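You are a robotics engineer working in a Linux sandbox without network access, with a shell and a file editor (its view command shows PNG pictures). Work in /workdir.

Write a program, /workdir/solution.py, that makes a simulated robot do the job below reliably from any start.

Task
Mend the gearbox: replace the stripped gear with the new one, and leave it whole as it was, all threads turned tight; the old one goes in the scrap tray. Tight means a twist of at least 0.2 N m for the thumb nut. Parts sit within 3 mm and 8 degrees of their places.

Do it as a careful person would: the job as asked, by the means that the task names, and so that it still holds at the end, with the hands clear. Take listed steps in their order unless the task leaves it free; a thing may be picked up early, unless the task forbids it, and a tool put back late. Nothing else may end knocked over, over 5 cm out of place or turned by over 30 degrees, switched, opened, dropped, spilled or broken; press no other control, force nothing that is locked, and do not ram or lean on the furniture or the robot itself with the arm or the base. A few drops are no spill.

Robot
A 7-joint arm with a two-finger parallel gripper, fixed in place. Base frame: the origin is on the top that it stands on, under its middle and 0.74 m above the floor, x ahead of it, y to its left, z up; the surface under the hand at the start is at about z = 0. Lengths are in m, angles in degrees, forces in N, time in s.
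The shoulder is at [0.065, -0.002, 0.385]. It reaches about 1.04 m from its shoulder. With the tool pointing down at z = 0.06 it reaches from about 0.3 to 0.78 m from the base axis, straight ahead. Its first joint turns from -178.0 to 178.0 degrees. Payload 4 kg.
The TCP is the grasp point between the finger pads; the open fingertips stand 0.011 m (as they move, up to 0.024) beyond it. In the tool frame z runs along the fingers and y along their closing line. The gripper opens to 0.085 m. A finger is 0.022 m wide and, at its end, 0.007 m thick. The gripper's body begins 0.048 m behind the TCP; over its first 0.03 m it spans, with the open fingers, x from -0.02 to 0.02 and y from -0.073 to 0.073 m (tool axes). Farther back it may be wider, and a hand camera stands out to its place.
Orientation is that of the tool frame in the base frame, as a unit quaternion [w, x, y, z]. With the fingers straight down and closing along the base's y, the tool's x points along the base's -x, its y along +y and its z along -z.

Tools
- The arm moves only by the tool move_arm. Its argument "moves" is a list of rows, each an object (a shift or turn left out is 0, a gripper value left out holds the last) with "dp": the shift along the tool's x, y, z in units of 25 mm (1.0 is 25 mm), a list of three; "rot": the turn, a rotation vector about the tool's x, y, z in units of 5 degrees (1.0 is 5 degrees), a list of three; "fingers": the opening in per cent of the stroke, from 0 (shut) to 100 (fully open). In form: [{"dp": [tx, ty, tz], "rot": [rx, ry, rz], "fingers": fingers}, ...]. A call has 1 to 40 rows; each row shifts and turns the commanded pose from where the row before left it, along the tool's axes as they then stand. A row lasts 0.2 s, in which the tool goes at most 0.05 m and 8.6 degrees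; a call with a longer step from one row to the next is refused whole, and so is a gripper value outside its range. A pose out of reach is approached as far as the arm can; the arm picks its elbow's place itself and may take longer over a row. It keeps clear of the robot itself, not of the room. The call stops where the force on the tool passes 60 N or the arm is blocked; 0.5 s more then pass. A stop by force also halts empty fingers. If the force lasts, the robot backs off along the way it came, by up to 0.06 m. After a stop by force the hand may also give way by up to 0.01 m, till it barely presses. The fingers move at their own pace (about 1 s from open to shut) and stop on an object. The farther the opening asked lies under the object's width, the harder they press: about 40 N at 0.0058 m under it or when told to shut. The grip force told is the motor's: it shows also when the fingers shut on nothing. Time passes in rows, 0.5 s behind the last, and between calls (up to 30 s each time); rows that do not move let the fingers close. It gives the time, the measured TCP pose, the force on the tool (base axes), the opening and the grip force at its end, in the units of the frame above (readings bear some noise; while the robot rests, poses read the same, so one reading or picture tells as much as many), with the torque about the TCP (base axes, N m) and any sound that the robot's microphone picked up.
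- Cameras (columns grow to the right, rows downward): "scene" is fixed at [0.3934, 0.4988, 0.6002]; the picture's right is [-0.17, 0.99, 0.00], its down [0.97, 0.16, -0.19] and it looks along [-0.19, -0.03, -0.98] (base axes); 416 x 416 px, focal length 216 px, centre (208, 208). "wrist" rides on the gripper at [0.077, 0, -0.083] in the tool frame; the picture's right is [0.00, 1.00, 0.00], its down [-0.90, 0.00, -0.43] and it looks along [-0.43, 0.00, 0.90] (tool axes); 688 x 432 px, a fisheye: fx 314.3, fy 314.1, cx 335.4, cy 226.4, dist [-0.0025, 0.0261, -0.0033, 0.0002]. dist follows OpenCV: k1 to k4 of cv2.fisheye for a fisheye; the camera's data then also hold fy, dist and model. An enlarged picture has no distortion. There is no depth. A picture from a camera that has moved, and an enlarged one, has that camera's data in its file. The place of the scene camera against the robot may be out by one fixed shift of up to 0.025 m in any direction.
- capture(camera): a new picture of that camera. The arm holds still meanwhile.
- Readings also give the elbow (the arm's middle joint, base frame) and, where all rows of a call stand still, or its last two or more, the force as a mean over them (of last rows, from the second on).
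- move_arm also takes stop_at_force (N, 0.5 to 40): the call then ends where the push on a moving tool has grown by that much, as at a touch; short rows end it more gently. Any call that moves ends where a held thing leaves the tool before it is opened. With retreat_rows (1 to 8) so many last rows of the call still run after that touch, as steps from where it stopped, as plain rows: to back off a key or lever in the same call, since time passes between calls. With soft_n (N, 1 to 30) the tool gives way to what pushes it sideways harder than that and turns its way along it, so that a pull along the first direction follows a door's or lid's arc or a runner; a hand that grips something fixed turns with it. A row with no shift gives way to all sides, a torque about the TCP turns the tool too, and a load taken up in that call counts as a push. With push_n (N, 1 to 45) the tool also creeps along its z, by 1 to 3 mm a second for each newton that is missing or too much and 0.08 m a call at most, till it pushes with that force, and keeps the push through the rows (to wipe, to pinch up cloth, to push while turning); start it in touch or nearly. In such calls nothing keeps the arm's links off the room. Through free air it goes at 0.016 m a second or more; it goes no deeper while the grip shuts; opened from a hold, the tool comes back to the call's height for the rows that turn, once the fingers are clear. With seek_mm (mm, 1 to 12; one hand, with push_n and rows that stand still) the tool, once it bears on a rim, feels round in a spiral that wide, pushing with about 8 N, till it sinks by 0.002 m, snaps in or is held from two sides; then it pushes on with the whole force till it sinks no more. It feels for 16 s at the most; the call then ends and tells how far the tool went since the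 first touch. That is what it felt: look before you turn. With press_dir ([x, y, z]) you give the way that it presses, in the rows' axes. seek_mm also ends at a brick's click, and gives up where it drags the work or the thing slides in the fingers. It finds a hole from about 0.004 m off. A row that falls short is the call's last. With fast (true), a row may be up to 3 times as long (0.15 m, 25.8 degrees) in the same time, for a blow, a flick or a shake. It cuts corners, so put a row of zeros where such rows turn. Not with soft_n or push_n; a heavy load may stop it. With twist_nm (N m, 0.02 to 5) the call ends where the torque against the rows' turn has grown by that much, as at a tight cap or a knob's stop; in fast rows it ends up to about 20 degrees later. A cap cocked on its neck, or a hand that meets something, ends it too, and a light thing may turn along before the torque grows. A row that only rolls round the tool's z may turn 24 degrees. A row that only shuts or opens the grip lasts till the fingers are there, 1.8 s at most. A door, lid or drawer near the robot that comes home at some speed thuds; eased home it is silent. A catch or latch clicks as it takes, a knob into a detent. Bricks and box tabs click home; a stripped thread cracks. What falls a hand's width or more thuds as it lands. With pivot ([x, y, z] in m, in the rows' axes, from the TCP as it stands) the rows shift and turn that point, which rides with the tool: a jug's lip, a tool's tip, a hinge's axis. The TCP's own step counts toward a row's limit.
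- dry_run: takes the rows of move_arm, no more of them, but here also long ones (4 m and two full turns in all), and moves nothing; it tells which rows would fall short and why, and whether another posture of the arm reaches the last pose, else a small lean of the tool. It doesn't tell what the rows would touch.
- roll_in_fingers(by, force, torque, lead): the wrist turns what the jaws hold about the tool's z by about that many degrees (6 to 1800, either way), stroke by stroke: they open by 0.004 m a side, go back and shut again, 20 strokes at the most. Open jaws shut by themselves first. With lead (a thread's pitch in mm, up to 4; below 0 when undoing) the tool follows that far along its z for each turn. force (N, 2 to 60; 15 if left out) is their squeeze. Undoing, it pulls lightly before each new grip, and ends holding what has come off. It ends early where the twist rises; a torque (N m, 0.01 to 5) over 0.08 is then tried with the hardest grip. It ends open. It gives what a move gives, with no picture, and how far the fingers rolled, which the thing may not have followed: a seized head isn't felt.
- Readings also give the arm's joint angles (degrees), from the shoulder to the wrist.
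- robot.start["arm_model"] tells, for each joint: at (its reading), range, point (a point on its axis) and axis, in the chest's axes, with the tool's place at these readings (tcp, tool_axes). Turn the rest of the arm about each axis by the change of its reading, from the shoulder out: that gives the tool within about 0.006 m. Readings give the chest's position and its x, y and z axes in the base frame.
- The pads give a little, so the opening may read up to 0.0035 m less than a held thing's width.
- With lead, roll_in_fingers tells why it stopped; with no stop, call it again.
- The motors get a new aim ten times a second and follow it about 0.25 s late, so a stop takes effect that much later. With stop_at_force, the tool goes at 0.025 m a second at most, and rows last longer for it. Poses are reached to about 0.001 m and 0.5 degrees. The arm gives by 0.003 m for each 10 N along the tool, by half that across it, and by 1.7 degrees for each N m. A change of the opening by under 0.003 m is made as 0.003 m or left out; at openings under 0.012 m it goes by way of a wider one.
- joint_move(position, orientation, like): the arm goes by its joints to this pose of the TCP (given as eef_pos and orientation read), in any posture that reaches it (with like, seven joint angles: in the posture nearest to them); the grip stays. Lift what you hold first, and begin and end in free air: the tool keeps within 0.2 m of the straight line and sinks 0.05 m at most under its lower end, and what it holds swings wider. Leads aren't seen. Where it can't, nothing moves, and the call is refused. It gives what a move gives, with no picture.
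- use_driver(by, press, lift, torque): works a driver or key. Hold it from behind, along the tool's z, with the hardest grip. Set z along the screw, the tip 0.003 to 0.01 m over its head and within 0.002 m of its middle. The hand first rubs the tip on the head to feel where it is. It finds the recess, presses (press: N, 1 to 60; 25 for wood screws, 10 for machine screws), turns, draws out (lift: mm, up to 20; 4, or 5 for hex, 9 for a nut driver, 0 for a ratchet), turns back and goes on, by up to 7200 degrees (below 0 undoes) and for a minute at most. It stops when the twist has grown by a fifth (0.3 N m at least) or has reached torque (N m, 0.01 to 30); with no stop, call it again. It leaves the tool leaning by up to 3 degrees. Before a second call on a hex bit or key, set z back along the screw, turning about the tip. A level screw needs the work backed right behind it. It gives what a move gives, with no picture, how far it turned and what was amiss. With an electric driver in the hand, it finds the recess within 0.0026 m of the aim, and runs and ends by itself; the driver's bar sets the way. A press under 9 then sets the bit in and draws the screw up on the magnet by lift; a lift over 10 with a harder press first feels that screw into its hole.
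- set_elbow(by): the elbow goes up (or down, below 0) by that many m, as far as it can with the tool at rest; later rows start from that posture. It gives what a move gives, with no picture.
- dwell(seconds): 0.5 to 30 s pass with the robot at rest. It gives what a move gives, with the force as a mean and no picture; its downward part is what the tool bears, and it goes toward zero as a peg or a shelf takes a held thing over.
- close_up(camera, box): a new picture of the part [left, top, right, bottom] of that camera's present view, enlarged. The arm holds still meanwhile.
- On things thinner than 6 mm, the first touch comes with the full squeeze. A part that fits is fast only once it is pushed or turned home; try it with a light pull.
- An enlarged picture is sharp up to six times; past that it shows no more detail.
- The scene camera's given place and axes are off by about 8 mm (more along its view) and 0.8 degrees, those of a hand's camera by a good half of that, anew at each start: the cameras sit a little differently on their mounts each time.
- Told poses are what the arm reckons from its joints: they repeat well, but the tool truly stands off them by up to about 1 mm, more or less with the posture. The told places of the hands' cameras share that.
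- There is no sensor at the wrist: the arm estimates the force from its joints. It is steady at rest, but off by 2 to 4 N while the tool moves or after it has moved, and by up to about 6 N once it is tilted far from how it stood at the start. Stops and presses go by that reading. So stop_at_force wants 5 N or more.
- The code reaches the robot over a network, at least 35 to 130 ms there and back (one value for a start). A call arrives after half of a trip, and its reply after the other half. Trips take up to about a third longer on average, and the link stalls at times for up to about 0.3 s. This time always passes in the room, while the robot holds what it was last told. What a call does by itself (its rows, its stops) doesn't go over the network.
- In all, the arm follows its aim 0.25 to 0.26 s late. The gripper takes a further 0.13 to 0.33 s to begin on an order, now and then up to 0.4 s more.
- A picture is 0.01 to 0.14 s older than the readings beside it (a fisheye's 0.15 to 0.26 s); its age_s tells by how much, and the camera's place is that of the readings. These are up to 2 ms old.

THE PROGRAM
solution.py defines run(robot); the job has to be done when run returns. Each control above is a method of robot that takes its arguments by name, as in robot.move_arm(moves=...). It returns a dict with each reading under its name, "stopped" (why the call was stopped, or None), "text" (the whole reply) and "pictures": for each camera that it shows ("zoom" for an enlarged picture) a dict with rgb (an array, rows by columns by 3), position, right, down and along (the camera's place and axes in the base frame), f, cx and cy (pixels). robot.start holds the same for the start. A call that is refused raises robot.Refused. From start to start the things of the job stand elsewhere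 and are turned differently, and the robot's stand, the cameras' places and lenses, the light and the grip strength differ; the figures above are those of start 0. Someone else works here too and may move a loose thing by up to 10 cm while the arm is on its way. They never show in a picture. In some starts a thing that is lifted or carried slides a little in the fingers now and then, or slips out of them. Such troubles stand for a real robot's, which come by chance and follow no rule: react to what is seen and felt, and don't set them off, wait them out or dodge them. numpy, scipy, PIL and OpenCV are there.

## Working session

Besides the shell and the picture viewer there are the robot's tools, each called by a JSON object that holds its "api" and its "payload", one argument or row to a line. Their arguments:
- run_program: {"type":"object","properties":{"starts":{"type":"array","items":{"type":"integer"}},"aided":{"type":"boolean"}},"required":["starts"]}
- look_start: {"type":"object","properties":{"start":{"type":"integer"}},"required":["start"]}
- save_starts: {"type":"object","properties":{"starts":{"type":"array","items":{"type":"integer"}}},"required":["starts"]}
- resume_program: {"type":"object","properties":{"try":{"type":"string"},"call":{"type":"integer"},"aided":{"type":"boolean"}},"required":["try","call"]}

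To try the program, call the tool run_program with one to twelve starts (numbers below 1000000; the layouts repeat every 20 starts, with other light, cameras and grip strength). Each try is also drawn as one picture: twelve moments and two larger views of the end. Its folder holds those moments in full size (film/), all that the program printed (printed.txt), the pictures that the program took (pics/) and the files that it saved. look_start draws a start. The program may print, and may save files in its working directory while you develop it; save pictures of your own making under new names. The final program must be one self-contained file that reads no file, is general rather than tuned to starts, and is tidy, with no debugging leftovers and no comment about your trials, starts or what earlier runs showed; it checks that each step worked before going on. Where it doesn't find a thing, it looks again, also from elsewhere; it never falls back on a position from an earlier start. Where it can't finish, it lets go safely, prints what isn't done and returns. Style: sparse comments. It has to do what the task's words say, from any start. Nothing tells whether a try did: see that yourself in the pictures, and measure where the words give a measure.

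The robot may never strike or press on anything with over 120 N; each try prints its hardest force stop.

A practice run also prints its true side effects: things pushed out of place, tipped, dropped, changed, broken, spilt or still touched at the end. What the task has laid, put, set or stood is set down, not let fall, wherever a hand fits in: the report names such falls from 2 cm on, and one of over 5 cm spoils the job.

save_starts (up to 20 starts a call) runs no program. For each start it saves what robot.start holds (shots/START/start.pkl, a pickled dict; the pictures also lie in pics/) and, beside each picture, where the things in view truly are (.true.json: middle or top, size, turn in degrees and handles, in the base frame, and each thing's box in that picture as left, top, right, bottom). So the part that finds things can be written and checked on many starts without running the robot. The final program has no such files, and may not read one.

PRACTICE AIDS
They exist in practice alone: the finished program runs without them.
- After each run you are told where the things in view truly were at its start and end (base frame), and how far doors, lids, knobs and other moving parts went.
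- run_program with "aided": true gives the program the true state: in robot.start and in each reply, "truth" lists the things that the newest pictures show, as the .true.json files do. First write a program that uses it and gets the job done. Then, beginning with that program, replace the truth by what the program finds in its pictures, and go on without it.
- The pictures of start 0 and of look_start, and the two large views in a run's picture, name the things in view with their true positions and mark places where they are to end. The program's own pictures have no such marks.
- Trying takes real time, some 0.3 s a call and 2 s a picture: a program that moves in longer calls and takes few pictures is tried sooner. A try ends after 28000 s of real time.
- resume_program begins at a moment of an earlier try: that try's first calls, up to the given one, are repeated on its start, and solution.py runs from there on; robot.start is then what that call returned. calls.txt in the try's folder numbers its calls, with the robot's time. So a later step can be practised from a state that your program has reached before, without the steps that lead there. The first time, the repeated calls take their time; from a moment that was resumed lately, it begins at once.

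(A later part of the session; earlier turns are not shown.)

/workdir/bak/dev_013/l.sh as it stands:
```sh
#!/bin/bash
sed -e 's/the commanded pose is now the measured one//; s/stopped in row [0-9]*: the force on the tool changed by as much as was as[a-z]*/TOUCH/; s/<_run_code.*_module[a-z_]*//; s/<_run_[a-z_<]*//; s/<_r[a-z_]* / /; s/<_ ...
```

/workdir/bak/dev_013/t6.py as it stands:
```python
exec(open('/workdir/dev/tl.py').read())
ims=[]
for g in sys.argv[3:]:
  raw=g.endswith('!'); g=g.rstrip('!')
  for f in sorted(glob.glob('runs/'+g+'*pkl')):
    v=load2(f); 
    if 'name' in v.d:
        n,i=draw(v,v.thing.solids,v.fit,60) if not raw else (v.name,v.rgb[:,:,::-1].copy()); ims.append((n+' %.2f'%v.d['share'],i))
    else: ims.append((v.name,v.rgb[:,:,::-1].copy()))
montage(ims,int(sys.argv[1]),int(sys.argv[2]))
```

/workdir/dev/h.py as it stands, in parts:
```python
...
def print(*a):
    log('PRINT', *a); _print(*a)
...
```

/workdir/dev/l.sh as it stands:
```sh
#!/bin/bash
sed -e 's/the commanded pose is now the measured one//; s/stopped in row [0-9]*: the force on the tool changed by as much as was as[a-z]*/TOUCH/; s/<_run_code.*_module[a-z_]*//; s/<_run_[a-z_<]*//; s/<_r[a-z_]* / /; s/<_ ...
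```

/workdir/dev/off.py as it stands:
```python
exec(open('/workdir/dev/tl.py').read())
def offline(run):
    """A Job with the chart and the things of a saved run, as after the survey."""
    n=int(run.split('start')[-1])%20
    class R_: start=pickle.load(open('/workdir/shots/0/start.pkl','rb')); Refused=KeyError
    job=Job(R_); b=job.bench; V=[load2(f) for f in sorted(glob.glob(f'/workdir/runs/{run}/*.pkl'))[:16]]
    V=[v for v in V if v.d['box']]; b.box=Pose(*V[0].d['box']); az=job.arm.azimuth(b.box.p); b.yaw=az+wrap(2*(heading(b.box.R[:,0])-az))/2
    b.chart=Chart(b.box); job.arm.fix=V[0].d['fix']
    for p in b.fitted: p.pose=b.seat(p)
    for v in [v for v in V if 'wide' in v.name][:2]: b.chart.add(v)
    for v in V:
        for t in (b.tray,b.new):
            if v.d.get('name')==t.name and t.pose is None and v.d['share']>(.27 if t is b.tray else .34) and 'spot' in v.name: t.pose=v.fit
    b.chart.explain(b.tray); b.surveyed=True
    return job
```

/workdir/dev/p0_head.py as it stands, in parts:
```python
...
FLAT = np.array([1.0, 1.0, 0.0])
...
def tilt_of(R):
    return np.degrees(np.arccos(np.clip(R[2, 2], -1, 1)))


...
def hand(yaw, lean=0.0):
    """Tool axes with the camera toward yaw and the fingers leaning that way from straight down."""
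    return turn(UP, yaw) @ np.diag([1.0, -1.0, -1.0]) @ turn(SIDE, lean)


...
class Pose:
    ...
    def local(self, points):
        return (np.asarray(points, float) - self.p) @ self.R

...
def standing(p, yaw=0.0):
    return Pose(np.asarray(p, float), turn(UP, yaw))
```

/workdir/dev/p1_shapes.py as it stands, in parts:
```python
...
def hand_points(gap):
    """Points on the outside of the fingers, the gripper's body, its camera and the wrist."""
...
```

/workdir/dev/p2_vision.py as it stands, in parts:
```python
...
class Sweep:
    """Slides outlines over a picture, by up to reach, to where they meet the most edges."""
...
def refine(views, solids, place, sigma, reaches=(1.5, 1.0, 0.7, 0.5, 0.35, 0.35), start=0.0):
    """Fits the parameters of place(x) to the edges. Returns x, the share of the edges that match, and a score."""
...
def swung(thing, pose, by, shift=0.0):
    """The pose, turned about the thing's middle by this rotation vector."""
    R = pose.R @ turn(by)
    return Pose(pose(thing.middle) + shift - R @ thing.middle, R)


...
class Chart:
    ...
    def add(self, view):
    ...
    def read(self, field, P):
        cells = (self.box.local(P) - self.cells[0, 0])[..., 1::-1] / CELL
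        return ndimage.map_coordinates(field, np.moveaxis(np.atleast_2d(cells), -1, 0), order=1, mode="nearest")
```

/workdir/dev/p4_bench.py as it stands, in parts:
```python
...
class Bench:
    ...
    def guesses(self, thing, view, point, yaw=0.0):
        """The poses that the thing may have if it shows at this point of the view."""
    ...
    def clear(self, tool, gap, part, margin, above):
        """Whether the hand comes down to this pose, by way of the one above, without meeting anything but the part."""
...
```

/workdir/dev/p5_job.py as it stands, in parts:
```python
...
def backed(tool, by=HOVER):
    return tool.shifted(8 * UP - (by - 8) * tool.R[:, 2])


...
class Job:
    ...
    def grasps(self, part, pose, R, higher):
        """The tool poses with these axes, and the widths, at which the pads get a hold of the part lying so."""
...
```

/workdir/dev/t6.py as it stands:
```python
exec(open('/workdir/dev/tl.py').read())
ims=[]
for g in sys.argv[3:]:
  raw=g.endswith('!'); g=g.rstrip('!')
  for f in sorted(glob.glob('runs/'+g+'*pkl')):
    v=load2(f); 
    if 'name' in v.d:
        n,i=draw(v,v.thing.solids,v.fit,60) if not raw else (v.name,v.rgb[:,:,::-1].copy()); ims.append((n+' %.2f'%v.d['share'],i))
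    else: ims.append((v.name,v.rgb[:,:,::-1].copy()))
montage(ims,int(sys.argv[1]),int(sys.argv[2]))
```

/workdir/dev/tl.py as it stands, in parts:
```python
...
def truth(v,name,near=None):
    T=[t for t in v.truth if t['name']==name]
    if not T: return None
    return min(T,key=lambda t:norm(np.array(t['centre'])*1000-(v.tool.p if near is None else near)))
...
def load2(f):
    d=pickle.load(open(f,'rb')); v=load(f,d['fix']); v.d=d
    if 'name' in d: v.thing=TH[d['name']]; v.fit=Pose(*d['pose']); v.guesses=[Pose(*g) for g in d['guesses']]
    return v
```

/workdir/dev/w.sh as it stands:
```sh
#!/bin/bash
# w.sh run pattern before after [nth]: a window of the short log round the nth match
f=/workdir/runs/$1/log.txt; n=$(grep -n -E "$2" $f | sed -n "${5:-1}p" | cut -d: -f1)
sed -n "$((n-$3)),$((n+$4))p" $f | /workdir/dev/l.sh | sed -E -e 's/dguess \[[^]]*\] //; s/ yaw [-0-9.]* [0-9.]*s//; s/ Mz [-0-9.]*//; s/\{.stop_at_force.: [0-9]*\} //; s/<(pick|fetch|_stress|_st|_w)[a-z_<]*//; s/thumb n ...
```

{"api": "run_program", "payload": {
  "starts": [40,42,110,111,112,113,114,115],
  "aided": true
}}

```text
start 40: the program ran to its end; ended at 357 s after 167 calls; force stops 0; side effects: none; picture: runs/023_start40/film.png
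truly, at the start (base frame, m): new gear middle [0.114, 0.255, 0.025], turned 3.0 degrees; black gear middle [0.301, 0.335, 0.064], turned -135.0 degrees; blue gear middle [0.273, 0.307, 0.061], turned -132.0 degrees; encoder disc middle [0.273, 0.307, 0.077], turned -135.0 degrees; bearing bridge middle [0.301, 0.335, 0.093], turned -135.0 degrees; thumb nut middle [0.362, 0.396, 0.097], turned -135.0 degrees; thumb nut middle [0.24, 0.274, 0.097], turned -135.0 degrees; stripped gear middle [0.33, 0.363, 0.059], turned -135.0 degrees; scrap top [0.528, 0.491, 0.004], turned -135.0 degrees
truly, at the end (base frame, m): new gear middle [0.114, 0.255, 0.025], turned 3.0 degrees; black gear middle [0.301, 0.335, 0.064], turned -135.0 degrees; blue gear middle [0.273, 0.307, 0.061], turned -132.0 degrees; encoder disc middle [0.273, 0.307, 0.077], turned -135.0 degrees; bearing bridge middle [0.249, 0.4, 0.008], turned -135.0 degrees; thumb nut middle [0.388, 0.477, 0.009], turned -128.0 degrees; thumb nut middle [0.187, 0.378, 0.009], turned -131.0 degrees; stripped gear middle [0.33, 0.363, 0.059], turned -135.0 degrees; scrap top [0.528, 0.491, 0.004], turned -135.0 degrees; scrap tray middle [0.528, 0.491, 0.014], turned -135.0 degrees; leaflet middle [0.552, 0.123, 0.133], turned -137.0 degrees
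bridge: there is no way to grip the bridge
bridge: there is no way to grip the bridge
bridge: there is no way to grip the bridge
bridge: there is no way to grip the bridge
FAIL the bridge can't be managed
The gearbox is mended.

start 42: the program ran to its end; ended at 655 s after 307 calls; force stops 0; side effects: none; picture: runs/023_start42/film.png
truly, at the start (base frame, m): new gear middle [0.404, 0.149, 0.025], turned 106.0 degrees; black gear middle [0.372, 0.264, 0.064], turned -135.0 degrees; blue gear middle [0.344, 0.236, 0.061], turned -132.0 degrees; encoder disc middle [0.344, 0.236, 0.077], turned -135.0 degrees; bearing bridge middle [0.372, 0.264, 0.093], turned -135.0 degrees; thumb nut middle [0.433, 0.325, 0.097], turned -135.0 degrees; thumb nut middle [0.311, 0.204, 0.097], turned -135.0 degrees; stripped gear middle [0.4, 0.293, 0.059], turned -135.0 degrees; scrap top [0.598, 0.42, 0.004], turned -135.0 degrees; leaflet middle [0.537, 0.046, 0.133], turned -136.0 degrees; notebook middle [0.298, -0.269, 0.007], turned -49.0 degrees
truly, at the end (base frame, m): new gear middle [0.404, 0.149, 0.025], turned 106.0 degrees; black gear middle [0.372, 0.264, 0.064], turned -135.0 degrees; blue gear middle [0.344, 0.236, 0.061], turned -132.0 degrees; encoder disc middle [0.344, 0.236, 0.077], turned -135.0 degrees; bearing bridge middle [0.298, 0.341, 0.008], turned -135.0 degrees; thumb nut middle [0.457, 0.406, 0.009], turned -116.0 degrees; thumb nut middle [0.272, 0.353, 0.009], turned -98.0 degrees; stripped gear middle [0.4, 0.293, 0.059], turned -135.0 degrees; scrap top [0.598, 0.42, 0.004], turned -135.0 degrees; scrap tray middle [0.598, 0.42, 0.014], turned -135.0 degrees; leaflet middle [0.537, 0.046, 0.133], turned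 -136.0 degrees
bridge: the fingers met something at the bridge
bridge: the fingers met something at the bridge
bridge: the fingers met something at the bridge
bridge: the fingers met something at the bridge
FAIL the bridge can't be managed
The gearbox is mended.

start 110: the program ran to its end; ended at 1002 s after 465 calls; force stops 0; side effects: none; picture: runs/023_start110/film.png
truly, at the start (base frame, m): new gear middle [0.39, -0.18, 0.025], turned 59.0 degrees; black gear middle [0.45, -0.076, 0.064], turned -180.0 degrees; blue gear middle [0.41, -0.076, 0.061], turned -177.0 degrees; encoder disc middle [0.41, -0.076, 0.077], turned 180.0 degrees; bearing bridge middle [0.45, -0.076, 0.093], turned 180.0 degrees; thumb nut middle [0.536, -0.076, 0.097], turned 180.0 degrees; thumb nut middle [0.364, -0.076, 0.097], turned 180.0 degrees; stripped gear middle [0.49, -0.076, 0.059], turned 180.0 degrees; scrap top [0.72, -0.126, 0.004], turned 180.0 degrees
truly, at the end (base frame, m): new gear middle [0.49, -0.076, 0.059], turned 59.0 degrees; black gear middle [0.45, -0.076, 0.064], turned 177.0 degrees; blue gear middle [0.41, -0.076, 0.061], turned -177.0 degrees; encoder disc middle [0.41, -0.076, 0.077], turned 179.0 degrees; bearing bridge middle [0.45, -0.076, 0.092], turned 180.0 degrees; thumb nut middle [0.536, -0.076, 0.097], turned 169.0 degrees; thumb nut middle [0.364, -0.076, 0.097], turned -56.0 degrees; stripped gear middle [0.721, -0.126, 0.029], turned 180.0 degrees; scrap top [0.72, -0.126, 0.004], turned -180.0 degrees; leaflet middle [0.489, -0.345, 0.133], turned -179.0 degrees; scrap tray middle [0.72, -0.126, 0.014], turned -180.0 degrees
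thumb nut: test drop
thumb nut: test drop
thumb nut: test drop
black gear: test drop
The gearbox is mended.

start 111: the program ran to its end; ended at 1022 s after 571 calls; force stops 0; side effects: none; picture: runs/023_start111/film.png
truly, at the start (base frame, m): new gear middle [0.495, -0.175, 0.025], turned 172.0 degrees; black gear middle [0.45, -0.076, 0.064], turned -180.0 degrees; blue gear middle [0.41, -0.076, 0.061], turned -177.0 degrees; encoder disc middle [0.41, -0.076, 0.077], turned 180.0 degrees; bearing bridge middle [0.45, -0.076, 0.093], turned 180.0 degrees; thumb nut middle [0.536, -0.076, 0.097], turned 180.0 degrees; thumb nut middle [0.364, -0.076, 0.097], turned 180.0 degrees; stripped gear middle [0.49, -0.076, 0.059], turned 180.0 degrees; scrap top [0.72, -0.126, 0.004], turned 180.0 degrees
truly, at the end (base frame, m): new gear middle [0.49, -0.076, 0.059], turned 171.0 degrees; black gear middle [0.45, -0.076, 0.064], turned -139.0 degrees; blue gear middle [0.41, -0.076, 0.061], turned -164.0 degrees; encoder disc middle [0.41, -0.076, 0.077], turned 114.0 degrees; bearing bridge middle [0.45, -0.076, 0.093], turned -180.0 degrees; thumb nut middle [0.595, -0.08, 0.009], turned 166.0 degrees; thumb nut middle [0.462, 0.024, 0.009], turned 141.0 degrees; stripped gear middle [0.721, -0.127, 0.029], turned -179.0 degrees; scrap top [0.72, -0.126, 0.004], turned 180.0 degrees; leaflet middle [0.52, -0.351, 0.133], turned -171.0 degrees; scrap tray middle [0.72, -0.126, 0.014], turned 180.0 degrees
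blue gear: test drop
black gear: test drop
black gear: test drop
encoder disc: test drop
thumb nut: test drop
thumb nut: test drop
thumb nut: there is no way to grip the thumb nut
thumb nut: the thumb nut is not to be seen
thumb nut: test drop
thumb nut: there is no way to grip the thumb nut
thumb nut: the thumb nut is not to be seen
thumb nut: there is no way to grip the thumb nut
thumb nut: the thumb nut is not to be seen
thumb nut: there is no way to grip the thumb nut
Stopped: the thumb nut can't be managed.
Not done: fitting the thumb nut; fitting the thumb nut; checking the scrap tray.

start 112: the program ran to its end; ended at 1186 s after 585 calls; force stops 0; side effects: none; picture: runs/023_start112/film.png
truly, at the start (base frame, m): new gear middle [0.049, -0.804, 0.025], turned -124.0 degrees; black gear middle [0.026, -0.5, 0.064], turned -90.0 degrees; blue gear middle [0.026, -0.54, 0.061], turned -87.0 degrees; encoder disc middle [0.026, -0.54, 0.077], turned -90.0 degrees; bearing bridge middle [0.026, -0.5, 0.093], turned -90.0 degrees; thumb nut middle [0.026, -0.414, 0.097], turned -90.0 degrees; thumb nut middle [0.026, -0.586, 0.097], turned -90.0 degrees; stripped gear middle [0.026, -0.46, 0.059], turned -90.0 degrees; scrap top [0.076, -0.23, 0.004], turned -90.0 degrees; leaflet middle [0.278, -0.394, 0.133], turned -81.0 degrees; scrap tray middle [0.076, -0.23, 0.014], turned -90.0 degrees
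truly, at the end (base frame, m): new gear middle [0.027, -0.46, 0.059], turned -48.0 degrees; black gear middle [0.026, -0.5, 0.064], turned -91.0 degrees; blue gear middle [0.026, -0.54, 0.061], turned -85.0 degrees; encoder disc middle [0.026, -0.54, 0.077], turned -90.0 degrees; bearing bridge middle [0.026, -0.5, 0.092], turned -90.0 degrees; thumb nut middle [0.026, -0.414, 0.097], turned 42.0 degrees; thumb nut middle [0.026, -0.586, 0.097], turned -99.0 degrees; stripped gear middle [0.076, -0.232, 0.029], turned -90.0 degrees; scrap top [0.076, -0.23, 0.004], turned -90.0 degrees; leaflet middle [0.278, -0.394, 0.133], turned -81.0 degrees
thumb nut: test drop
thumb nut: test drop
blue gear: test drop
black gear: test drop
black gear: test drop
black gear: the black gear is not to be seen
The gearbox is mended.

start 113: the program ran to its end; ended at 1144 s after 564 calls; force stops 0; side effects: none; picture: runs/023_start113/film.png
truly, at the start (base frame, m): new gear middle [0.31, 0.394, 0.025], turned -154.0 degrees; black gear middle [0.372, 0.264, 0.064], turned -135.0 degrees; blue gear middle [0.344, 0.236, 0.061], turned -132.0 degrees; encoder disc middle [0.344, 0.236, 0.077], turned -135.0 degrees; bearing bridge middle [0.372, 0.264, 0.093], turned -135.0 degrees; thumb nut middle [0.433, 0.325, 0.097], turned -135.0 degrees; thumb nut middle [0.311, 0.204, 0.097], turned -135.0 degrees; stripped gear middle [0.4, 0.293, 0.059], turned -135.0 degrees; scrap top [0.598, 0.42, 0.004], turned -135.0 degrees
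truly, at the end (base frame, m): new gear middle [0.401, 0.293, 0.059], turned -154.0 degrees; black gear middle [0.372, 0.265, 0.064], turned -136.0 degrees; blue gear middle [0.344, 0.236, 0.061], turned -131.0 degrees; encoder disc middle [0.344, 0.236, 0.077], turned -135.0 degrees; bearing bridge middle [0.372, 0.264, 0.092], turned -135.0 degrees; thumb nut middle [0.433, 0.325, 0.097], turned -6.0 degrees; thumb nut middle [0.311, 0.204, 0.097], turned -114.0 degrees; stripped gear middle [0.599, 0.42, 0.029], turned -135.0 degrees; scrap top [0.598, 0.42, 0.004], turned -135.0 degrees; leaflet middle [0.561, 0.078, 0.133], turned -128.0 degrees; scrap tray middle [0.598, 0.42, 0.014], turned -135.0 degrees
thumb nut: test drop
thumb nut: test drop
blue gear: test drop
thumb nut: test drop
thumb nut: test drop
thumb nut: the place for the thumb nut isn't free
thumb nut: test drop
thumb nut: test drop
thumb nut: test drop
The gearbox is mended.

start 114: the program ran to its end; ended at 494 s after 245 calls; force stops 0; side effects: none; picture: runs/023_start114/film.png
truly, at the start (base frame, m): new gear middle [0.213, -0.488, 0.025], turned 171.0 degrees; black gear middle [0.126, -0.5, 0.064], turned -90.0 degrees; blue gear middle [0.126, -0.54, 0.061], turned -87.0 degrees; encoder disc middle [0.126, -0.54, 0.077], turned -90.0 degrees; bearing bridge middle [0.126, -0.5, 0.093], turned -90.0 degrees; thumb nut middle [0.126, -0.414, 0.097], turned -90.0 degrees; thumb nut middle [0.126, -0.586, 0.097], turned -90.0 degrees; stripped gear middle [0.126, -0.46, 0.059], turned -90.0 degrees; scrap top [0.176, -0.23, 0.004], turned -90.0 degrees
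truly, at the end (base frame, m): new gear middle [0.213, -0.488, 0.025], turned 171.0 degrees; black gear middle [0.126, -0.5, 0.064], turned -90.0 degrees; blue gear middle [0.009, -0.617, 0.023], turned -83.0 degrees; encoder disc middle [0.015, -0.619, 0.007], turned -89.0 degrees; bearing bridge middle [-0.044, -0.508, 0.008], turned -90.0 degrees; thumb nut middle [0.027, -0.4, 0.009], turned 136.0 degrees; thumb nut middle [0.084, -0.66, 0.009], turned -80.0 degrees; stripped gear middle [0.126, -0.46, 0.059], turned -90.0 degrees; scrap top [0.176, -0.23, 0.004], turned -90.0 degrees
encoder disc: test drop
blue gear: test drop
blue gear: the blue gear is not to be seen
blue gear: the blue gear is not to be seen
blue gear: the blue gear is not to be seen
blue gear: the blue gear is not to be seen
Stopped: the blue gear can't be managed.
Not done: taking off the blue gear; taking off the black gear; scrapping the stripped gear; fitting the new gear; fitting the black gear; fitting the blue gear; fitting the encoder disc; fitting the bridge; fitting the thumb nut; fitting the thumb nut; checking the scrap tray.

start 115: the program ran to its end; ended at 972 s after 460 calls; force stops 0; side effects: none; picture: runs/023_start115/film.png
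truly, at the start (base frame, m): new gear middle [0.228, 0.179, 0.025], turned 130.0 degrees; black gear middle [0.301, 0.335, 0.064], turned -135.0 degrees; blue gear middle [0.273, 0.307, 0.061], turned -132.0 degrees; encoder disc middle [0.273, 0.307, 0.077], turned -135.0 degrees; bearing bridge middle [0.301, 0.335, 0.093], turned -135.0 degrees; thumb nut middle [0.362, 0.396, 0.097], turned -135.0 degrees; thumb nut middle [0.24, 0.274, 0.097], turned -135.0 degrees; stripped gear middle [0.33, 0.363, 0.059], turned -135.0 degrees; scrap top [0.528, 0.491, 0.004], turned -135.0 degrees; leaflet middle [0.506, 0.223, 0.133], turned -134.0 degrees
truly, at the end (base frame, m): new gear middle [0.33, 0.364, 0.059], turned 123.0 degrees; black gear middle [0.301, 0.335, 0.064], turned -135.0 degrees; blue gear middle [0.273, 0.307, 0.061], turned -132.0 degrees; encoder disc middle [0.273, 0.307, 0.077], turned -135.0 degrees; bearing bridge middle [0.301, 0.335, 0.092], turned -135.0 degrees; thumb nut middle [0.362, 0.396, 0.097], turned 152.0 degrees; thumb nut middle [0.24, 0.274, 0.097], turned -136.0 degrees; stripped gear middle [0.528, 0.491, 0.029], turned -135.0 degrees; scrap top [0.528, 0.491, 0.004], turned -135.0 degrees; leaflet middle [0.506, 0.223, 0.133], turned -134.0 degrees
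thumb nut: test drop
new gear: test drop
new gear: test drop
new gear: test drop
new gear: test drop
The gearbox is mended.
```

```bash
cd /workdir; for s in 110 111 112 113 114 115; do echo == $s; grep -E "INJECT" runs/023_start$s/log.txt | dev/l.sh | cut -c8-100; done; for s in 40 42; do echo == $s; grep -E "INJECT|PRINT|drag.*(push|force)|SEE.*bridge|^[0-9 ]*pick.*force" runs/023_start$s/log.txt | dev/l.sh | sed -E 's/ q \[[^]]*\]//; s/dguess \[[^]]*\] //; s/<pick<fetch<_stress//; s/\[.stops so.*//' | cut -c1-130 | head -34; done
```

```text
== 110
thumb nut ['park'] [-10. -100. 87.] -> [-10. -109. 11.] tilt 49
thumb nut ['lift'] [-9. -113. 123.] -> [-5. -78. 14.] tilt 90
thumb nut ['park'] [-13. -110. 80.] -> [0. -64. 9.] tilt 180
black gear ['park'] [-281. -110. 111.] -> [-289. -110. 21.] tilt 0
== 111
blue gear ['lift'] [40. -0. 151.] -> [41. 0. 61.] tilt 0
black gear ['park'] [-158. -35. 170.] -> [-128. -20. 33.] tilt 51
black gear ['lift'] [-271. -60. 100.] -> [-266. -61. 21.] tilt 0
encoder disc ['mount'] [40. -0. 138.] -> [25. -1. 83.] tilt 51
thumb nut ['mount'] [-86. 1. 146.] -> [-10. -100. 9.] tilt 0
thumb nut ['mount'] [-86. 0. 148.] -> [-148. -14. 9.] tilt 180
thumb nut ['park'] [-162. -49. 79.] -> [-144. 3. 9.] tilt 180
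== 112
thumb nut ['park'] [-121. -101. 72.] -> [-127. -55. 9.] tilt 180
thumb nut ['lift'] [-119. -117. 60.] -> [-120. -115. 9.] tilt 0
blue gear ['park'] [0. -111. 78.] -> [2. -111. 9.] tilt 0
black gear ['park'] [-149. -161. 96.] -> [-161. -164. 21.] tilt 0
black gear ['park'] [-150. -161. 97.] -> [-150. -160. 21.] tilt 0
== 113
thumb nut ['lift'] [-85. 0. 146.] -> [-86. 0. 103.] tilt 0
thumb nut ['park'] [11. -100. 86.] -> [79. -195. 9.] tilt 180
blue gear ['park'] [19. -179. 79.] -> [20. -176. 9.] tilt 0
thumb nut ['mount'] [-86. 0. 149.] -> [-156. -53. 11.] tilt 49
thumb nut ['park'] [-160. -52. 147.] -> [-151. -117. 9.] tilt 180
thumb nut ['park'] [-222. -66. 72.] -> [-231. -45. 14.] tilt 90
thumb nut ['mount'] [-126. -14. 147.] -> [-158. -30. 9.] tilt 0
thumb nut ['lift'] [11. -99. 147.] -> [11. -91. 9.] tilt 0
== 114
encoder disc ['park'] [120. -109. 74.] -> [122. -104. 7.] tilt 0
blue gear ['park'] [133. -141. 153.] -> [120. -116. 23.] tilt 0
== 115
thumb nut ['lift'] [87. -0. 146.] -> [86. -0. 103.] tilt 0
new gear ['lift'] [160. 59. 91.] -> [162. 60. 25.] tilt 0
new gear ['lift'] [160. 60. 83.] -> [162. 60. 25.] tilt 0
new gear ['lift'] [161. 60. 145.] -> [161. 61. 25.] tilt 0
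new gear ['mount'] [-40. -1. 168.] -> [-40. -1. 59.] tilt 0
== 40
131 296 pick<fetch<_stress {'stop_at_force': 12} p [300.1 335.5 111.4] F [-1.0, 0.2, -0.4] Mz 0.15 gap 52.6 
INJECT bridge d 80 -> [-10. -82. 8.] tilt 0
 SEE 14 spot bridge share 0.61 off0 [247.8 401.1 0.] tilt 1 ERR [-1.2 1.2 -0.5] tilt 0 yaw -135.0 1.5s
 SEE 15 confirm bridge share 0.52 off0 [247.7 400.3 1.] tilt 0 ERR [-1.3 0.3 0.5] tilt 0 yaw -135.0 1.7s
PRINT bridge: there is no way to grip the bridge
 SEE 17 spot bridge share 0.61 off0 [247.8 401.4 0.] tilt 1 ERR [-1.2 1.5 -0.5] tilt 0 yaw -135.0 1.6s
 SEE 18 confirm bridge share 0.52 off0 [247.6 400.4 0.9] tilt 0 ERR [-1.4 0.3 0.4] tilt 0 yaw -135.0 2.1s
PRINT bridge: there is no way to grip the bridge
 SEE 20 spot bridge share 0.62 off0 [248. 401.1 1.2] tilt 1 ERR [-1.1 1.1 0.7] tilt 0 yaw -135.0 1.6s
 SEE 21 confirm bridge share 0.53 off0 [247.7 400.3 0.7] tilt 0 ERR [-1.3 0.3 0.2] tilt 0 yaw -135.0 2.1s
PRINT bridge: there is no way to grip the bridge
 SEE 23 spot bridge share 0.61 off0 [247.9 401.2 -0.2] tilt 0 ERR [-1.2 1.2 -0.7] tilt 0 yaw -135.0 1.8s
 SEE 24 confirm bridge share 0.51 off0 [247.6 400.4 0.8] tilt 0 ERR [-1.4 0.3 0.3] tilt 0 yaw -135.0 2.2s
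PRINT bridge: there is no way to grip the bridge
PRINT FAIL the bridge can't be managed
PRINT The gearbox is mended.
== 42
126 303 pick<fetch<_stress {'stop_at_force': 12} p [372.6 263.2 111.4] F [-0.1, 1.4, 0.5] Mz -0.04 gap 52.5 
INJECT bridge d 85 -> [1. -71. 8.] tilt 0
 SEE 13 spot bridge share 0.62 off0 [322.1 314.7 0.7] tilt 0 ERR [1.1 0.6 0.2] tilt 0 yaw -136.0 4.0s
140 328 drag {'stop_at_force': 6} p [325.7 312.1 38.7] F [-0.6, -0.4, 0.0] Mz 0.22 gap 0.0 TOUCH 
141 335 drag {'push_n': 8} p [299.5 342.4 27.7] F [3.1, -3.2, 8.0] Mz -0.06 gap 0.0 
 SEE 16 spot bridge share 0.44 off10 [384. 280. 84.7] tilt 16 ERR [87.4 -59.5 83.9] tilt 0 yaw -136.0 1.8s
 SEE 17 spot bridge share 0.28 off5 [552.7 385. 3.3] tilt 31 ERR [257.5 46.6 1.7] tilt 0 yaw -136.0 2.1s
 SEE 18 spot bridge share 0.14 off7 [549.5 371.6 13.6] tilt 56 ERR [255.9 35.1 9.9] tilt 0 yaw -136.0 2.0s
 SEE 19 spot bridge share 0.11 off5 [552.2 373.9 22.7] tilt 33 ERR [256.7 36.2 21.] tilt 0 yaw -136.0 1.5s
 SEE 20 spot bridge share 0.13 off5 [553.7 373.1 23.7] tilt 32 ERR [257.6 35.5 22.1] tilt 0 yaw -136.0 1.4s
 SEE 22 spot bridge share 0.14 off10 [377.4 279.1 85.7] tilt 2 ERR [79.6 -61.7 85.2] tilt 0 yaw -136.0 1.4s
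 SEE 23 spot bridge share 0.34 off3 [550.4 450. 27.6] tilt 80 ERR [257.6 103.8 20.9] tilt 0 yaw -136.0 2.1s
 SEE 24 spot bridge share 0.22 off10 [373. 263.8 84.] tilt 11 ERR [75.3 -75.8 83.4] tilt 0 yaw -136.0 1.9s
 SEE 25 spot bridge share 0.27 off7 [545.2 451.6 32.5] tilt 92 ERR [252.7 105.4 24.2] tilt 0 yaw -136.0 2.2s
 SEE 27 spot bridge share 0.18 off10 [373.4 264.1 84.6] tilt 1 ERR [75.5 -76.8 84.1] tilt 0 yaw -136.0 1.8s
 SEE 28 spot bridge share 0.24 off5 [557.2 378.4 7.3] tilt 31 ERR [262. 40.1 5.7] tilt 0 yaw -136.0 2.2s
 SEE 29 spot bridge share 0.15 off6 [570.7 356. 7.9] tilt 54 ERR [277. 19.3 4.3] tilt 0 yaw -136.0 1.7s
 SEE 30 spot bridge share 0.30 off4 [632.2 374.9 29.7] tilt 91 ERR [328.9 39.2 21.6] tilt 0 yaw -136.0 2.8s
 SEE 31 spot bridge share 0.06 off2 [614.5 417.7 29.4] tilt 90 ERR [317.1 69.3 21.5] tilt 0 yaw -136.0 2.2s
 SEE 33 spot bridge share 0.51 off0 [297.9 342.8 2.4] tilt 1 ERR [-0.2 1.7 1.9] tilt 0 yaw -136.0 1.7s
 SEE 34 confirm bridge share 0.58 off0 [298. 341.6 0.7] tilt 0 ERR [0. 0.6 0.2] tilt 0 yaw -136.0 2.5s
175 402 pick<fetch<_stress {'stop_at_force': 12} p [298. 342.6 37.4] F [-0.8, 0.1, 0.1] Mz 0.05 gap 52.2 TOUCH 
176 404 pick<fetch<_stress {'stop_at_force': 22} p [297.9 341.1 81.6] F [0.6, 0.5, -2.3] Mz -0.13 gap 52.2 
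PRINT bridge: the fingers met something at the bridge
 SEE 37 spot bridge share 0.25 off2 [546. 442.4 28.4] tilt 92 ERR [253.3 96. 20.2] tilt 0 yaw -136.0 2.1s
 SEE 38 spot bridge share 0.26 off3 [545.2 444.2 30.2] tilt 101 ERR [252.3 97.9 20.7] tilt 0 yaw -136.0 2.1s
 SEE 39 spot bridge share 0.30 off3 [544.6 443.7 29.] tilt 101 ERR [251.6 97.3 19.5] tilt 0 yaw -136.0 2.0s
 SEE 40 spot bridge share 0.23 off3 [546.6 444.7 27.5] tilt 97 ERR [253.8 98.3 18.6] tilt 0 yaw -136.0 1.8s
 SEE 41 spot bridge share 0.25 off2 [553.9 449.4 31.7] tilt 91 ERR [261.2 103.1 23.6] tilt 0 yaw -136.0 1.9s
 SEE 43 spot bridge share 0.19 off10 [366. 266.3 91.] tilt 12 ERR [67.9 -76.2 90.4] tilt 0 yaw -136.0 1.8s
 SEE 44 spot bridge share 0.33 off4 [550.7 453.5 30.5] tilt 87 ERR [257.9 107.1 22.9] tilt 0 yaw -136.0 2.4s
 SEE 45 spot bridge share 0.15 off10 [370.4 268.6 84.] tilt 2 ERR [72.6 -72.5 83.5] tilt 0 yaw -136.0 2.1s
 SEE 47 spot bridge share 0.10 off5 [567.6 376.6 13.9] tilt 173 ERR [270.4 35.9 -1.5] tilt 0 yaw -136.0 2.1s
 SEE 48 spot bridge share 0.28 off5 [650.5 392.9 13.7] tilt 91 ERR [347.2 57.2 5.5] tilt 0 yaw -136.0 2.4s
```

```bash
cd /workdir && dev/w.sh 023_start111 "INJECT thumb" 0 60 3 | grep -E "SEE|INJ|PRINT" | head -12;  dev/w.sh 023_start112 "INJECT black" 0 90 2 | grep -E "SEE|INJ|PRINT" | head -40; dev/w.sh 023_start113 "isn't free" 8 3
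```

```text
INJECT nut ['park'] [-162 -49 79.] -> [-144 3 9.] tilt 180
PRINT nut: test drop
 SEE 90 spot nut share 0.68 off0 [597 -81 14] tilt 179 ERR [2 -1 -2] tilt 180
PRINT nut: there is no way to grip the thumb nut
 SEE 92 spot nut share 0.64 off0 [723 -128 17.] tilt 177 ERR [128 -49 -0] tilt 180
 SEE 93 spot nut share 0.30 off10 [541 -77 99] tilt 16 ERR [-56 3 98] tilt 180
 SEE 94 spot nut share 0.31 off10 [541 -76 100.] tilt 18 ERR [-56 3 99] tilt 180
 SEE 96 spot nut share 0.27 off10 [543 -78 99] tilt 15 ERR [-53 1 99.] tilt 180
 SEE 97 spot nut share 0.37 off10 [536 -77 110] tilt 83 ERR [-50 2 102] tilt 180
 SEE 99 spot nut share 0.49 off0 [725 -133 2] tilt 25 ERR [127 -50 1] tilt 180
 SEE 100 spot nut share 0.67 off10 [534 -81 73] tilt 88 ERR [-51 -1 64] tilt 180
 SEE 102 spot nut share 0.48 off0 [730 -129 1] tilt 27 ERR [132 -48 -0] tilt 180
INJECT black ['park'] [-150 -161 97.] -> [-150 -160 21.] tilt 0
PRINT black: test drop
 SEE 69 spot black share 0.09 off9FLOAT [-66 -396 41] tilt 25 ERR [70 -53 39] tilt 0
 SEE 70 spot black share 0.29 off0 [-120 -366 35] tilt 175 ERR [11 -14 -5] tilt 0
 SEE 71 spot black share 0.01 off10FLOAT [-178 -234 29] tilt 100 ERR [-43 95 4] tilt 0
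 SEE 72 spot black share 0.01 off10FLOAT [-155 -362 24] tilt 60 ERR [-38 -5 14.] tilt 0
 SEE 73 spot black share 0.01 off10FLOAT [-200 -350 25] tilt 62 ERR [-85 -0 13] tilt 0
 SEE 75 spot black share 0.34 off0 [-118 -364 42] tilt 173 ERR [12 -15 1] tilt 0
 SEE 76 spot black share 0.10 off8FLOAT [-43 -404 67] tilt 137 ERR [82 -65 31] tilt 0
 SEE 77 spot black share 0.01 off10 [-207 -458 27] tilt 117 ERR [-56 -108 -3] tilt 0
 SEE 78 spot black share 0.14 off9 [-155 -485 32.] tilt 103 ERR [-2 -135 6] tilt 0
 SEE 79 spot black share 0.18 off10 [-77 -500 32] tilt 152 ERR [58 -159 -6] tilt 0
 SEE 81 spot black share 0.11 off10 [-157 -474 29.] tilt 121 ERR [-6 -124 -2] tilt 0
 SEE 82 spot black share 0.09 off9FLOAT [-59 -393 47] tilt 37 ERR [83 -51 43.] tilt 0
 SEE 83 spot black share 0.25 off10 [106 -282 38] tilt 150 ERR [249 65 -0] tilt 0
 SEE 84 spot black share 0.15 off10 [-156 -485 30] tilt 121 ERR [-6 -135 -1] tilt 0
 SEE 85 spot black share 0.02 off10FLOAT [-196 -340 23] tilt 55 ERR [-79 9 14] tilt 0
 SEE 87 spot black share 0.02 off8FLOAT [-26 -437 63.] tilt 101 ERR [86 -85 38.] tilt 0
 SEE 88 spot black share 0.04 off8FLOAT [-155 -358 25] tilt 63 ERR [-35 3 13] tilt 0
 SEE 89 spot black share 0.10 off10 [-147 -447 29] tilt 101 ERR [-33 -90 4] tilt 0
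 SEE 90 spot black share 0.12 off8FLOAT [-49 -542 127] tilt 139 ERR [97 -193 91] tilt 0
 SEE 91 spot black share 0.11 off10 [-152 -479 27] tilt 122 ERR [-2 -123 -4] tilt 0
 SEE 93 spot black share 0.14 off10 [-68 -382 15] tilt 41 ERR [76 -38 10] tilt 0
 SEE 94 spot black share 0.12 off10 [-144 -485 31] tilt 121 ERR [6 -135 0] tilt 0
 SEE 95 spot black share 0.31 off10 [27 -463 41] tilt 10 ERR [163 -111 40] tilt 0
 SEE 96 spot black share 0.16 off10 [39 -292 22] tilt 59 ERR [171 75 12] tilt 0
 SEE 97 spot black share 0.14 off10 [-135 -513 37] tilt 139 ERR [11 -163 0] tilt 0
 SEE 99 spot black share 0.21 off10 [22 -466 43] tilt 17 ERR [159 -112 42] tilt 0
 SEE 100 spot black share 0.11 off4FLOAT [-43 -514 59] tilt 59 ERR [107 -166 48] tilt 0
 SEE 101 spot black share 0.02 off10FLOAT [-218 -328 28] tilt 98 ERR [-65 21 4] tilt 0
 SEE 102 spot black share 0.02 off10FLOAT [-218 -346 28] tilt 98 ERR [-65 3 4] tilt 0
 SEE 103 spot black share 0.02 off10FLOAT [-218 -224 28] tilt 98 ERR [-65 125 4] tilt 0
PRINT black: the black gear is not to be seen
 SEE 105 spot black share 0.08 off8FLOAT [-66 -396 39] tilt 23 ERR [70 -53 37] tilt 0
 SEE 106 spot black share 0.24 off0 [-123 -363 22] tilt 121 ERR [6 3 -9.] tilt 0
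 SEE 107 spot black share 0.01 off10FLOAT [-155 -361 24] tilt 58 ERR [-38 -4 14.] tilt 0
 SEE 108 spot black share 0.01 off10FLOAT [-170 -242 36] tilt 140 ERR [-44 96 -0] tilt 0
 SEE 109 spot black share 0.02 off10FLOAT [-200 -348 25] tilt 62 ERR [-85 1 14.] tilt 0
 SEE 111 spot black share 0.36 off0 [-119 -364 41] tilt 173 ERR [11 -13 0] tilt 0
 SEE 112 confirm black share 0.63 off0 [-132 -349 -0] tilt 0 ERR [0 0 -0] tilt 0
_s<travel<hover<park p [443 418 148.] F [-0 2 -0] gap 26 q [56 50 17 79 -16 52 -80] 
_s<travel<hover<park p [442 419 148] F [3 0 -1] gap 26 q [91 85 48 53 12 83 -118] 
_s<travel<hover<park p [443 418 72] F [5 -1 0] gap 26 q [89 93 46 46 10 83 -122] 
 SEE 60 inspect nut share 0.66 off1 [449 411 72] tilt 89 ERR [-0 -0 -0] tilt 90
_s<travel<park p [444 417 58] F [5 0 0] gap 26 q [80 91 20 43 36 89 -134] 
_s<descend<park p [444 418 21] F [5 1 -1] gap 26 q [79 96 20 37 35 89 -134] TOUCH 
PRINT nut: the place for the thumb nut isn't free
_s<pull<lift p [443 419 143] F [3 -0 -0] gap 26 q [82 81 22 52 36 88 -131] 
_s<rise<travel<hover<park p [443 419 147] F [3 0 0] gap 26 q [82 80 22 52 36 88 -130] 
_s<travel<hover<park p [444 419 147] F [-1 0 -1] gap 26 q [42 50 -10 78 10 51 -99] 
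```

```bash
cd /workdir && python3 dev/t6.py 4 340 023_start112/068 023_start112/069 023_start112/070 023_start112/070! 023_start112/074 023_start112/075 023_start111/089 023_start111/090 023_start111/092 023_start111/099 023_start114/019 023_start114/02[0-1]
```

```text
(no output)
```

View /workdir/v/m.png

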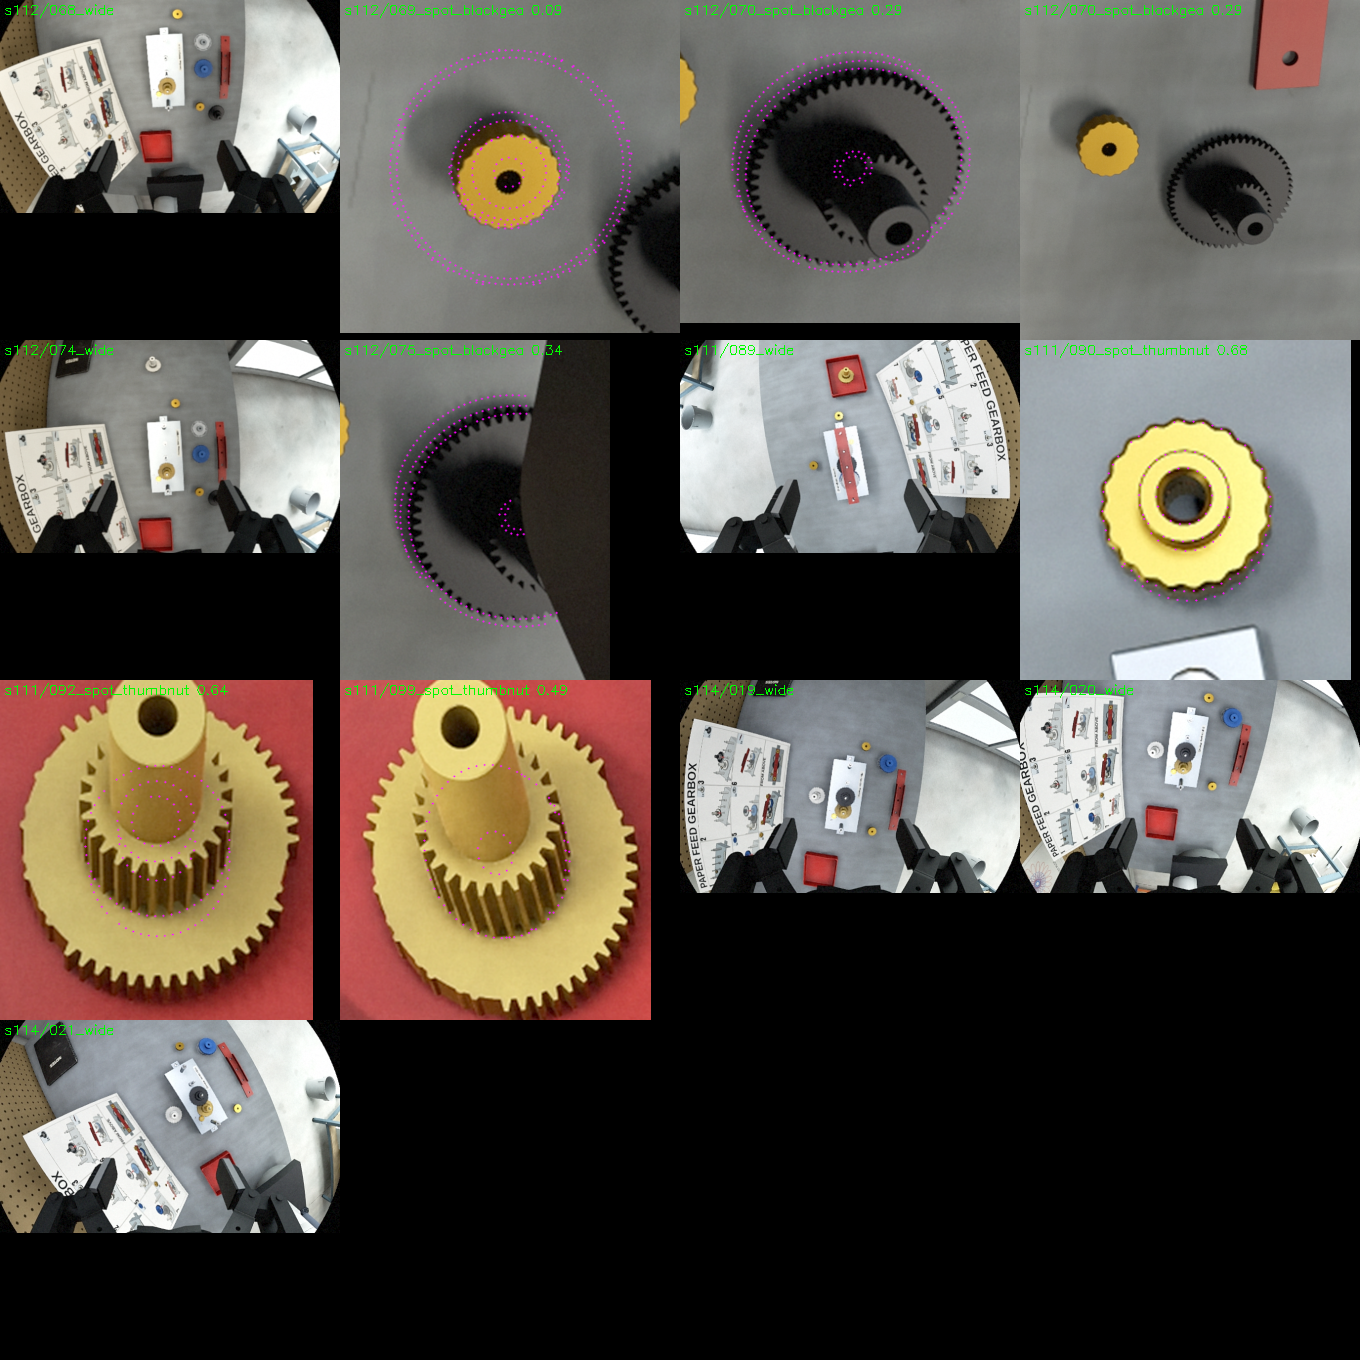

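```bash
cd /workdir && cat > dev/t31.py <<'E'
exec(open('/workdir/dev/off.py').read())
job=offline('023_start112'); b=job.bench
v=load2('runs/023_start112/070_spot_blackgea.pkl'); th=b.black
for t,p in zip(b.things,v.d['poses']): t.pose=p and Pose(*p)
T=1000*np.array(truth(v,'black gear')['centre'])
g=v.guesses[0]; print('guess',g.p,'true',T,len(v.guesses),v.d['args'])
sw=Sweep(v,g(th.middle),20,1.0); R=sorted([sw(th,q) for q in v.guesses],key=lambda f:-f[0])
seen=set()
for s,p in R:
    k=round(tilt_of(p.R)/30)
    if k in seen: continue
    seen.add(k)
    x,share,score=refine([v],th.solids,lambda x:swung(th,p,x[3:],x[:3]),v.d['args'][2],np.maximum(np.array([2.2,1.6,1.2,.9,.7,.5,.4,.4]),.35))
    f=swung(th,p,x[3:],x[:3]); print('%.2f'%s,'tilt %.0f'%tilt_of(p.R),p(th.middle)-T,'-> %.2f %.1f'%(share,score),'tilt %.0f'%tilt_of(f.R),f(th.middle)-T)
s,p=sw(th,g); print('upright',s,p(th.middle)-T)
p=standing(T*FLAT); x,share,score=refine([v],th.solids,lambda x:swung(th,p,x[3:],x[:3]),v.d['args'][2]); print('true',share,score,x)
job=offline('023_start111'); b=job.bench
v=load2('runs/023_start111/090_spot_thumbnut.pkl'); th=b.nuts[0]
for t,p in zip(b.things,v.d['poses']): t.pose=p and Pose(*p)
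pose=v.fit; print(b.box.local(pose.p),[t.pose and b.box.local(t.pose.p).round() for t in b.things])
for grips in job.grips(th,pose):
    print(len(grips),[(round(y-b.yaw),l,len(list(job.grasps(th,pose,hand(y,l),0)))) for y,l in grips][:40])
R=hand(b.yaw)
for tool,w in job.grasps(th,pose,R,0):
    P=tool(hand_points(35)); print(b.box.local(tool.p),w,P[:,2].min(),b.clear(tool,35,th,0,backed(tool)),b.chart.read(b.chart.unknown,P).max())
E
python3 dev/t31.py
```

```text
guess [-108.1 -364.8    0. ] true [-133. -350.   21.] 127 (20, 1.0, [8, 8, 4, 8, 8, 3])
6.09 tilt 180 [ 14.08 -18.75  -0.5 ] -> 0.23 1.6 tilt 176 [ 11.54 -17.03  -5.48]
5.98 tilt 20 [  9.6  -11.55   8.01] -> 0.19 0.9 tilt 20 [ 8.71 -9.98  4.92]
5.70 tilt 0 [ 3.63 -0.94 -0.5 ] -> 0.21 1.5 tilt 1 [ 3.38 -1.19  0.18]
5.19 tilt 160 [  8.68 -19.94   1.  ] -> 0.13 -0.4 tilt 159 [  8.01 -18.85  -0.52]
4.80 tilt 121 [ 3.45 -0.08 -3.52] -> 0.23 1.6 tilt 119 [ 0.91  0.2  -3.66]
4.64 tilt 60 [ 18.61 -21.19  13.93] -> 0.19 1.0 tilt 59 [ 16.96 -18.87   9.7 ]
3.05 tilt 80 [ 20.87 -25.12  10.63] -> 0.17 0.5 tilt 79 [ 19.81 -23.47   7.25]
upright 5.704332738300758 [ 3.63 -0.94 -0.5 ]
true 0.5145275059889679 8.486526027852332 [ 0.86  0.62 -1.07 -0.16 -0.25  0.  ]
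[-145.92    3.94   14.62] [None, array([ -10., -100.,    0.]), array([ 0.,  0., 85.]), array([40.,  0., 70.]), array([40.,  0., 52.]), array([ 0.,  0., 43.]), array([-271.,   48.,    4.]), array([-40.,  -0.,  34.]), array([-270.,   48.,   -1.])]
73 [(-60, -38.0, 0), (-75, -38.0, 0), (45, -38.0, 0), (-90, -38.0, 0), (-105, -38.0, 0), (60, -38.0, 0), (-120, -38.0, 0), (75, -38.0, 0), (90, -38.0, 0), (105, -38.0, 0), (120, -38.0, 0), (-15, -20, 0), (0, -20, 0), (-30, -20, 0), (15, -20, 0), (-45, -20, 0), (-60, -20, 0), (60, 65.0, 0), (30, -20, 0), (-75, -20, 0), (45, -20, 0), (-90, -20, 0), (-75, 65.0, 0), (75, 65.0, 0), (-105, -20, 0), (60, -20, 0), (-120, -20, 0), (75, -20, 0), (-90, 65.0, 0), (90, 65.0, 0), (90, -20, 0), (105, -20, 0), (-105, 65.0, 0), (120, -20, 0), (-15, 0, 0), (0, 0, 0), (-30, 0, 0), (15, 0, 0), (-45, 0, 0), (-60, 0, 0)]
39 [(0, 0, 0), (15, 0, 0), (-15, 0, 0), (30, 0, 0), (-30, 0, 0), (45, 0, 0), (45, 20, 0), (45, 35, 0), (-45, 0, 0), (60, 0, 0), (60, 20, 0), (60, 35, 0), (-60, 0, 0), (-60, 20, 0), (-60, 35, 0), (75, 0, 0), (75, 20, 0), (75, 35, 0), (-75, 0, 0), (-75, 20, 0), (-75, 35, 0), (90, 0, 0), (90, 20, 0), (90, 35, 0), (-90, 0, 0), (-90, 20, 0), (-90, 35, 0), (105, 0, 0), (105, 20, 0), (105, 35, 0), (-105, 0, 0), (-105, 20, 0), (-105, 35, 0), (120, 0, 0), (120, 20, 0), (120, 35, 0), (-120, 0, 0), (-120, 20, 0), (-120, 35, 0)]
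```

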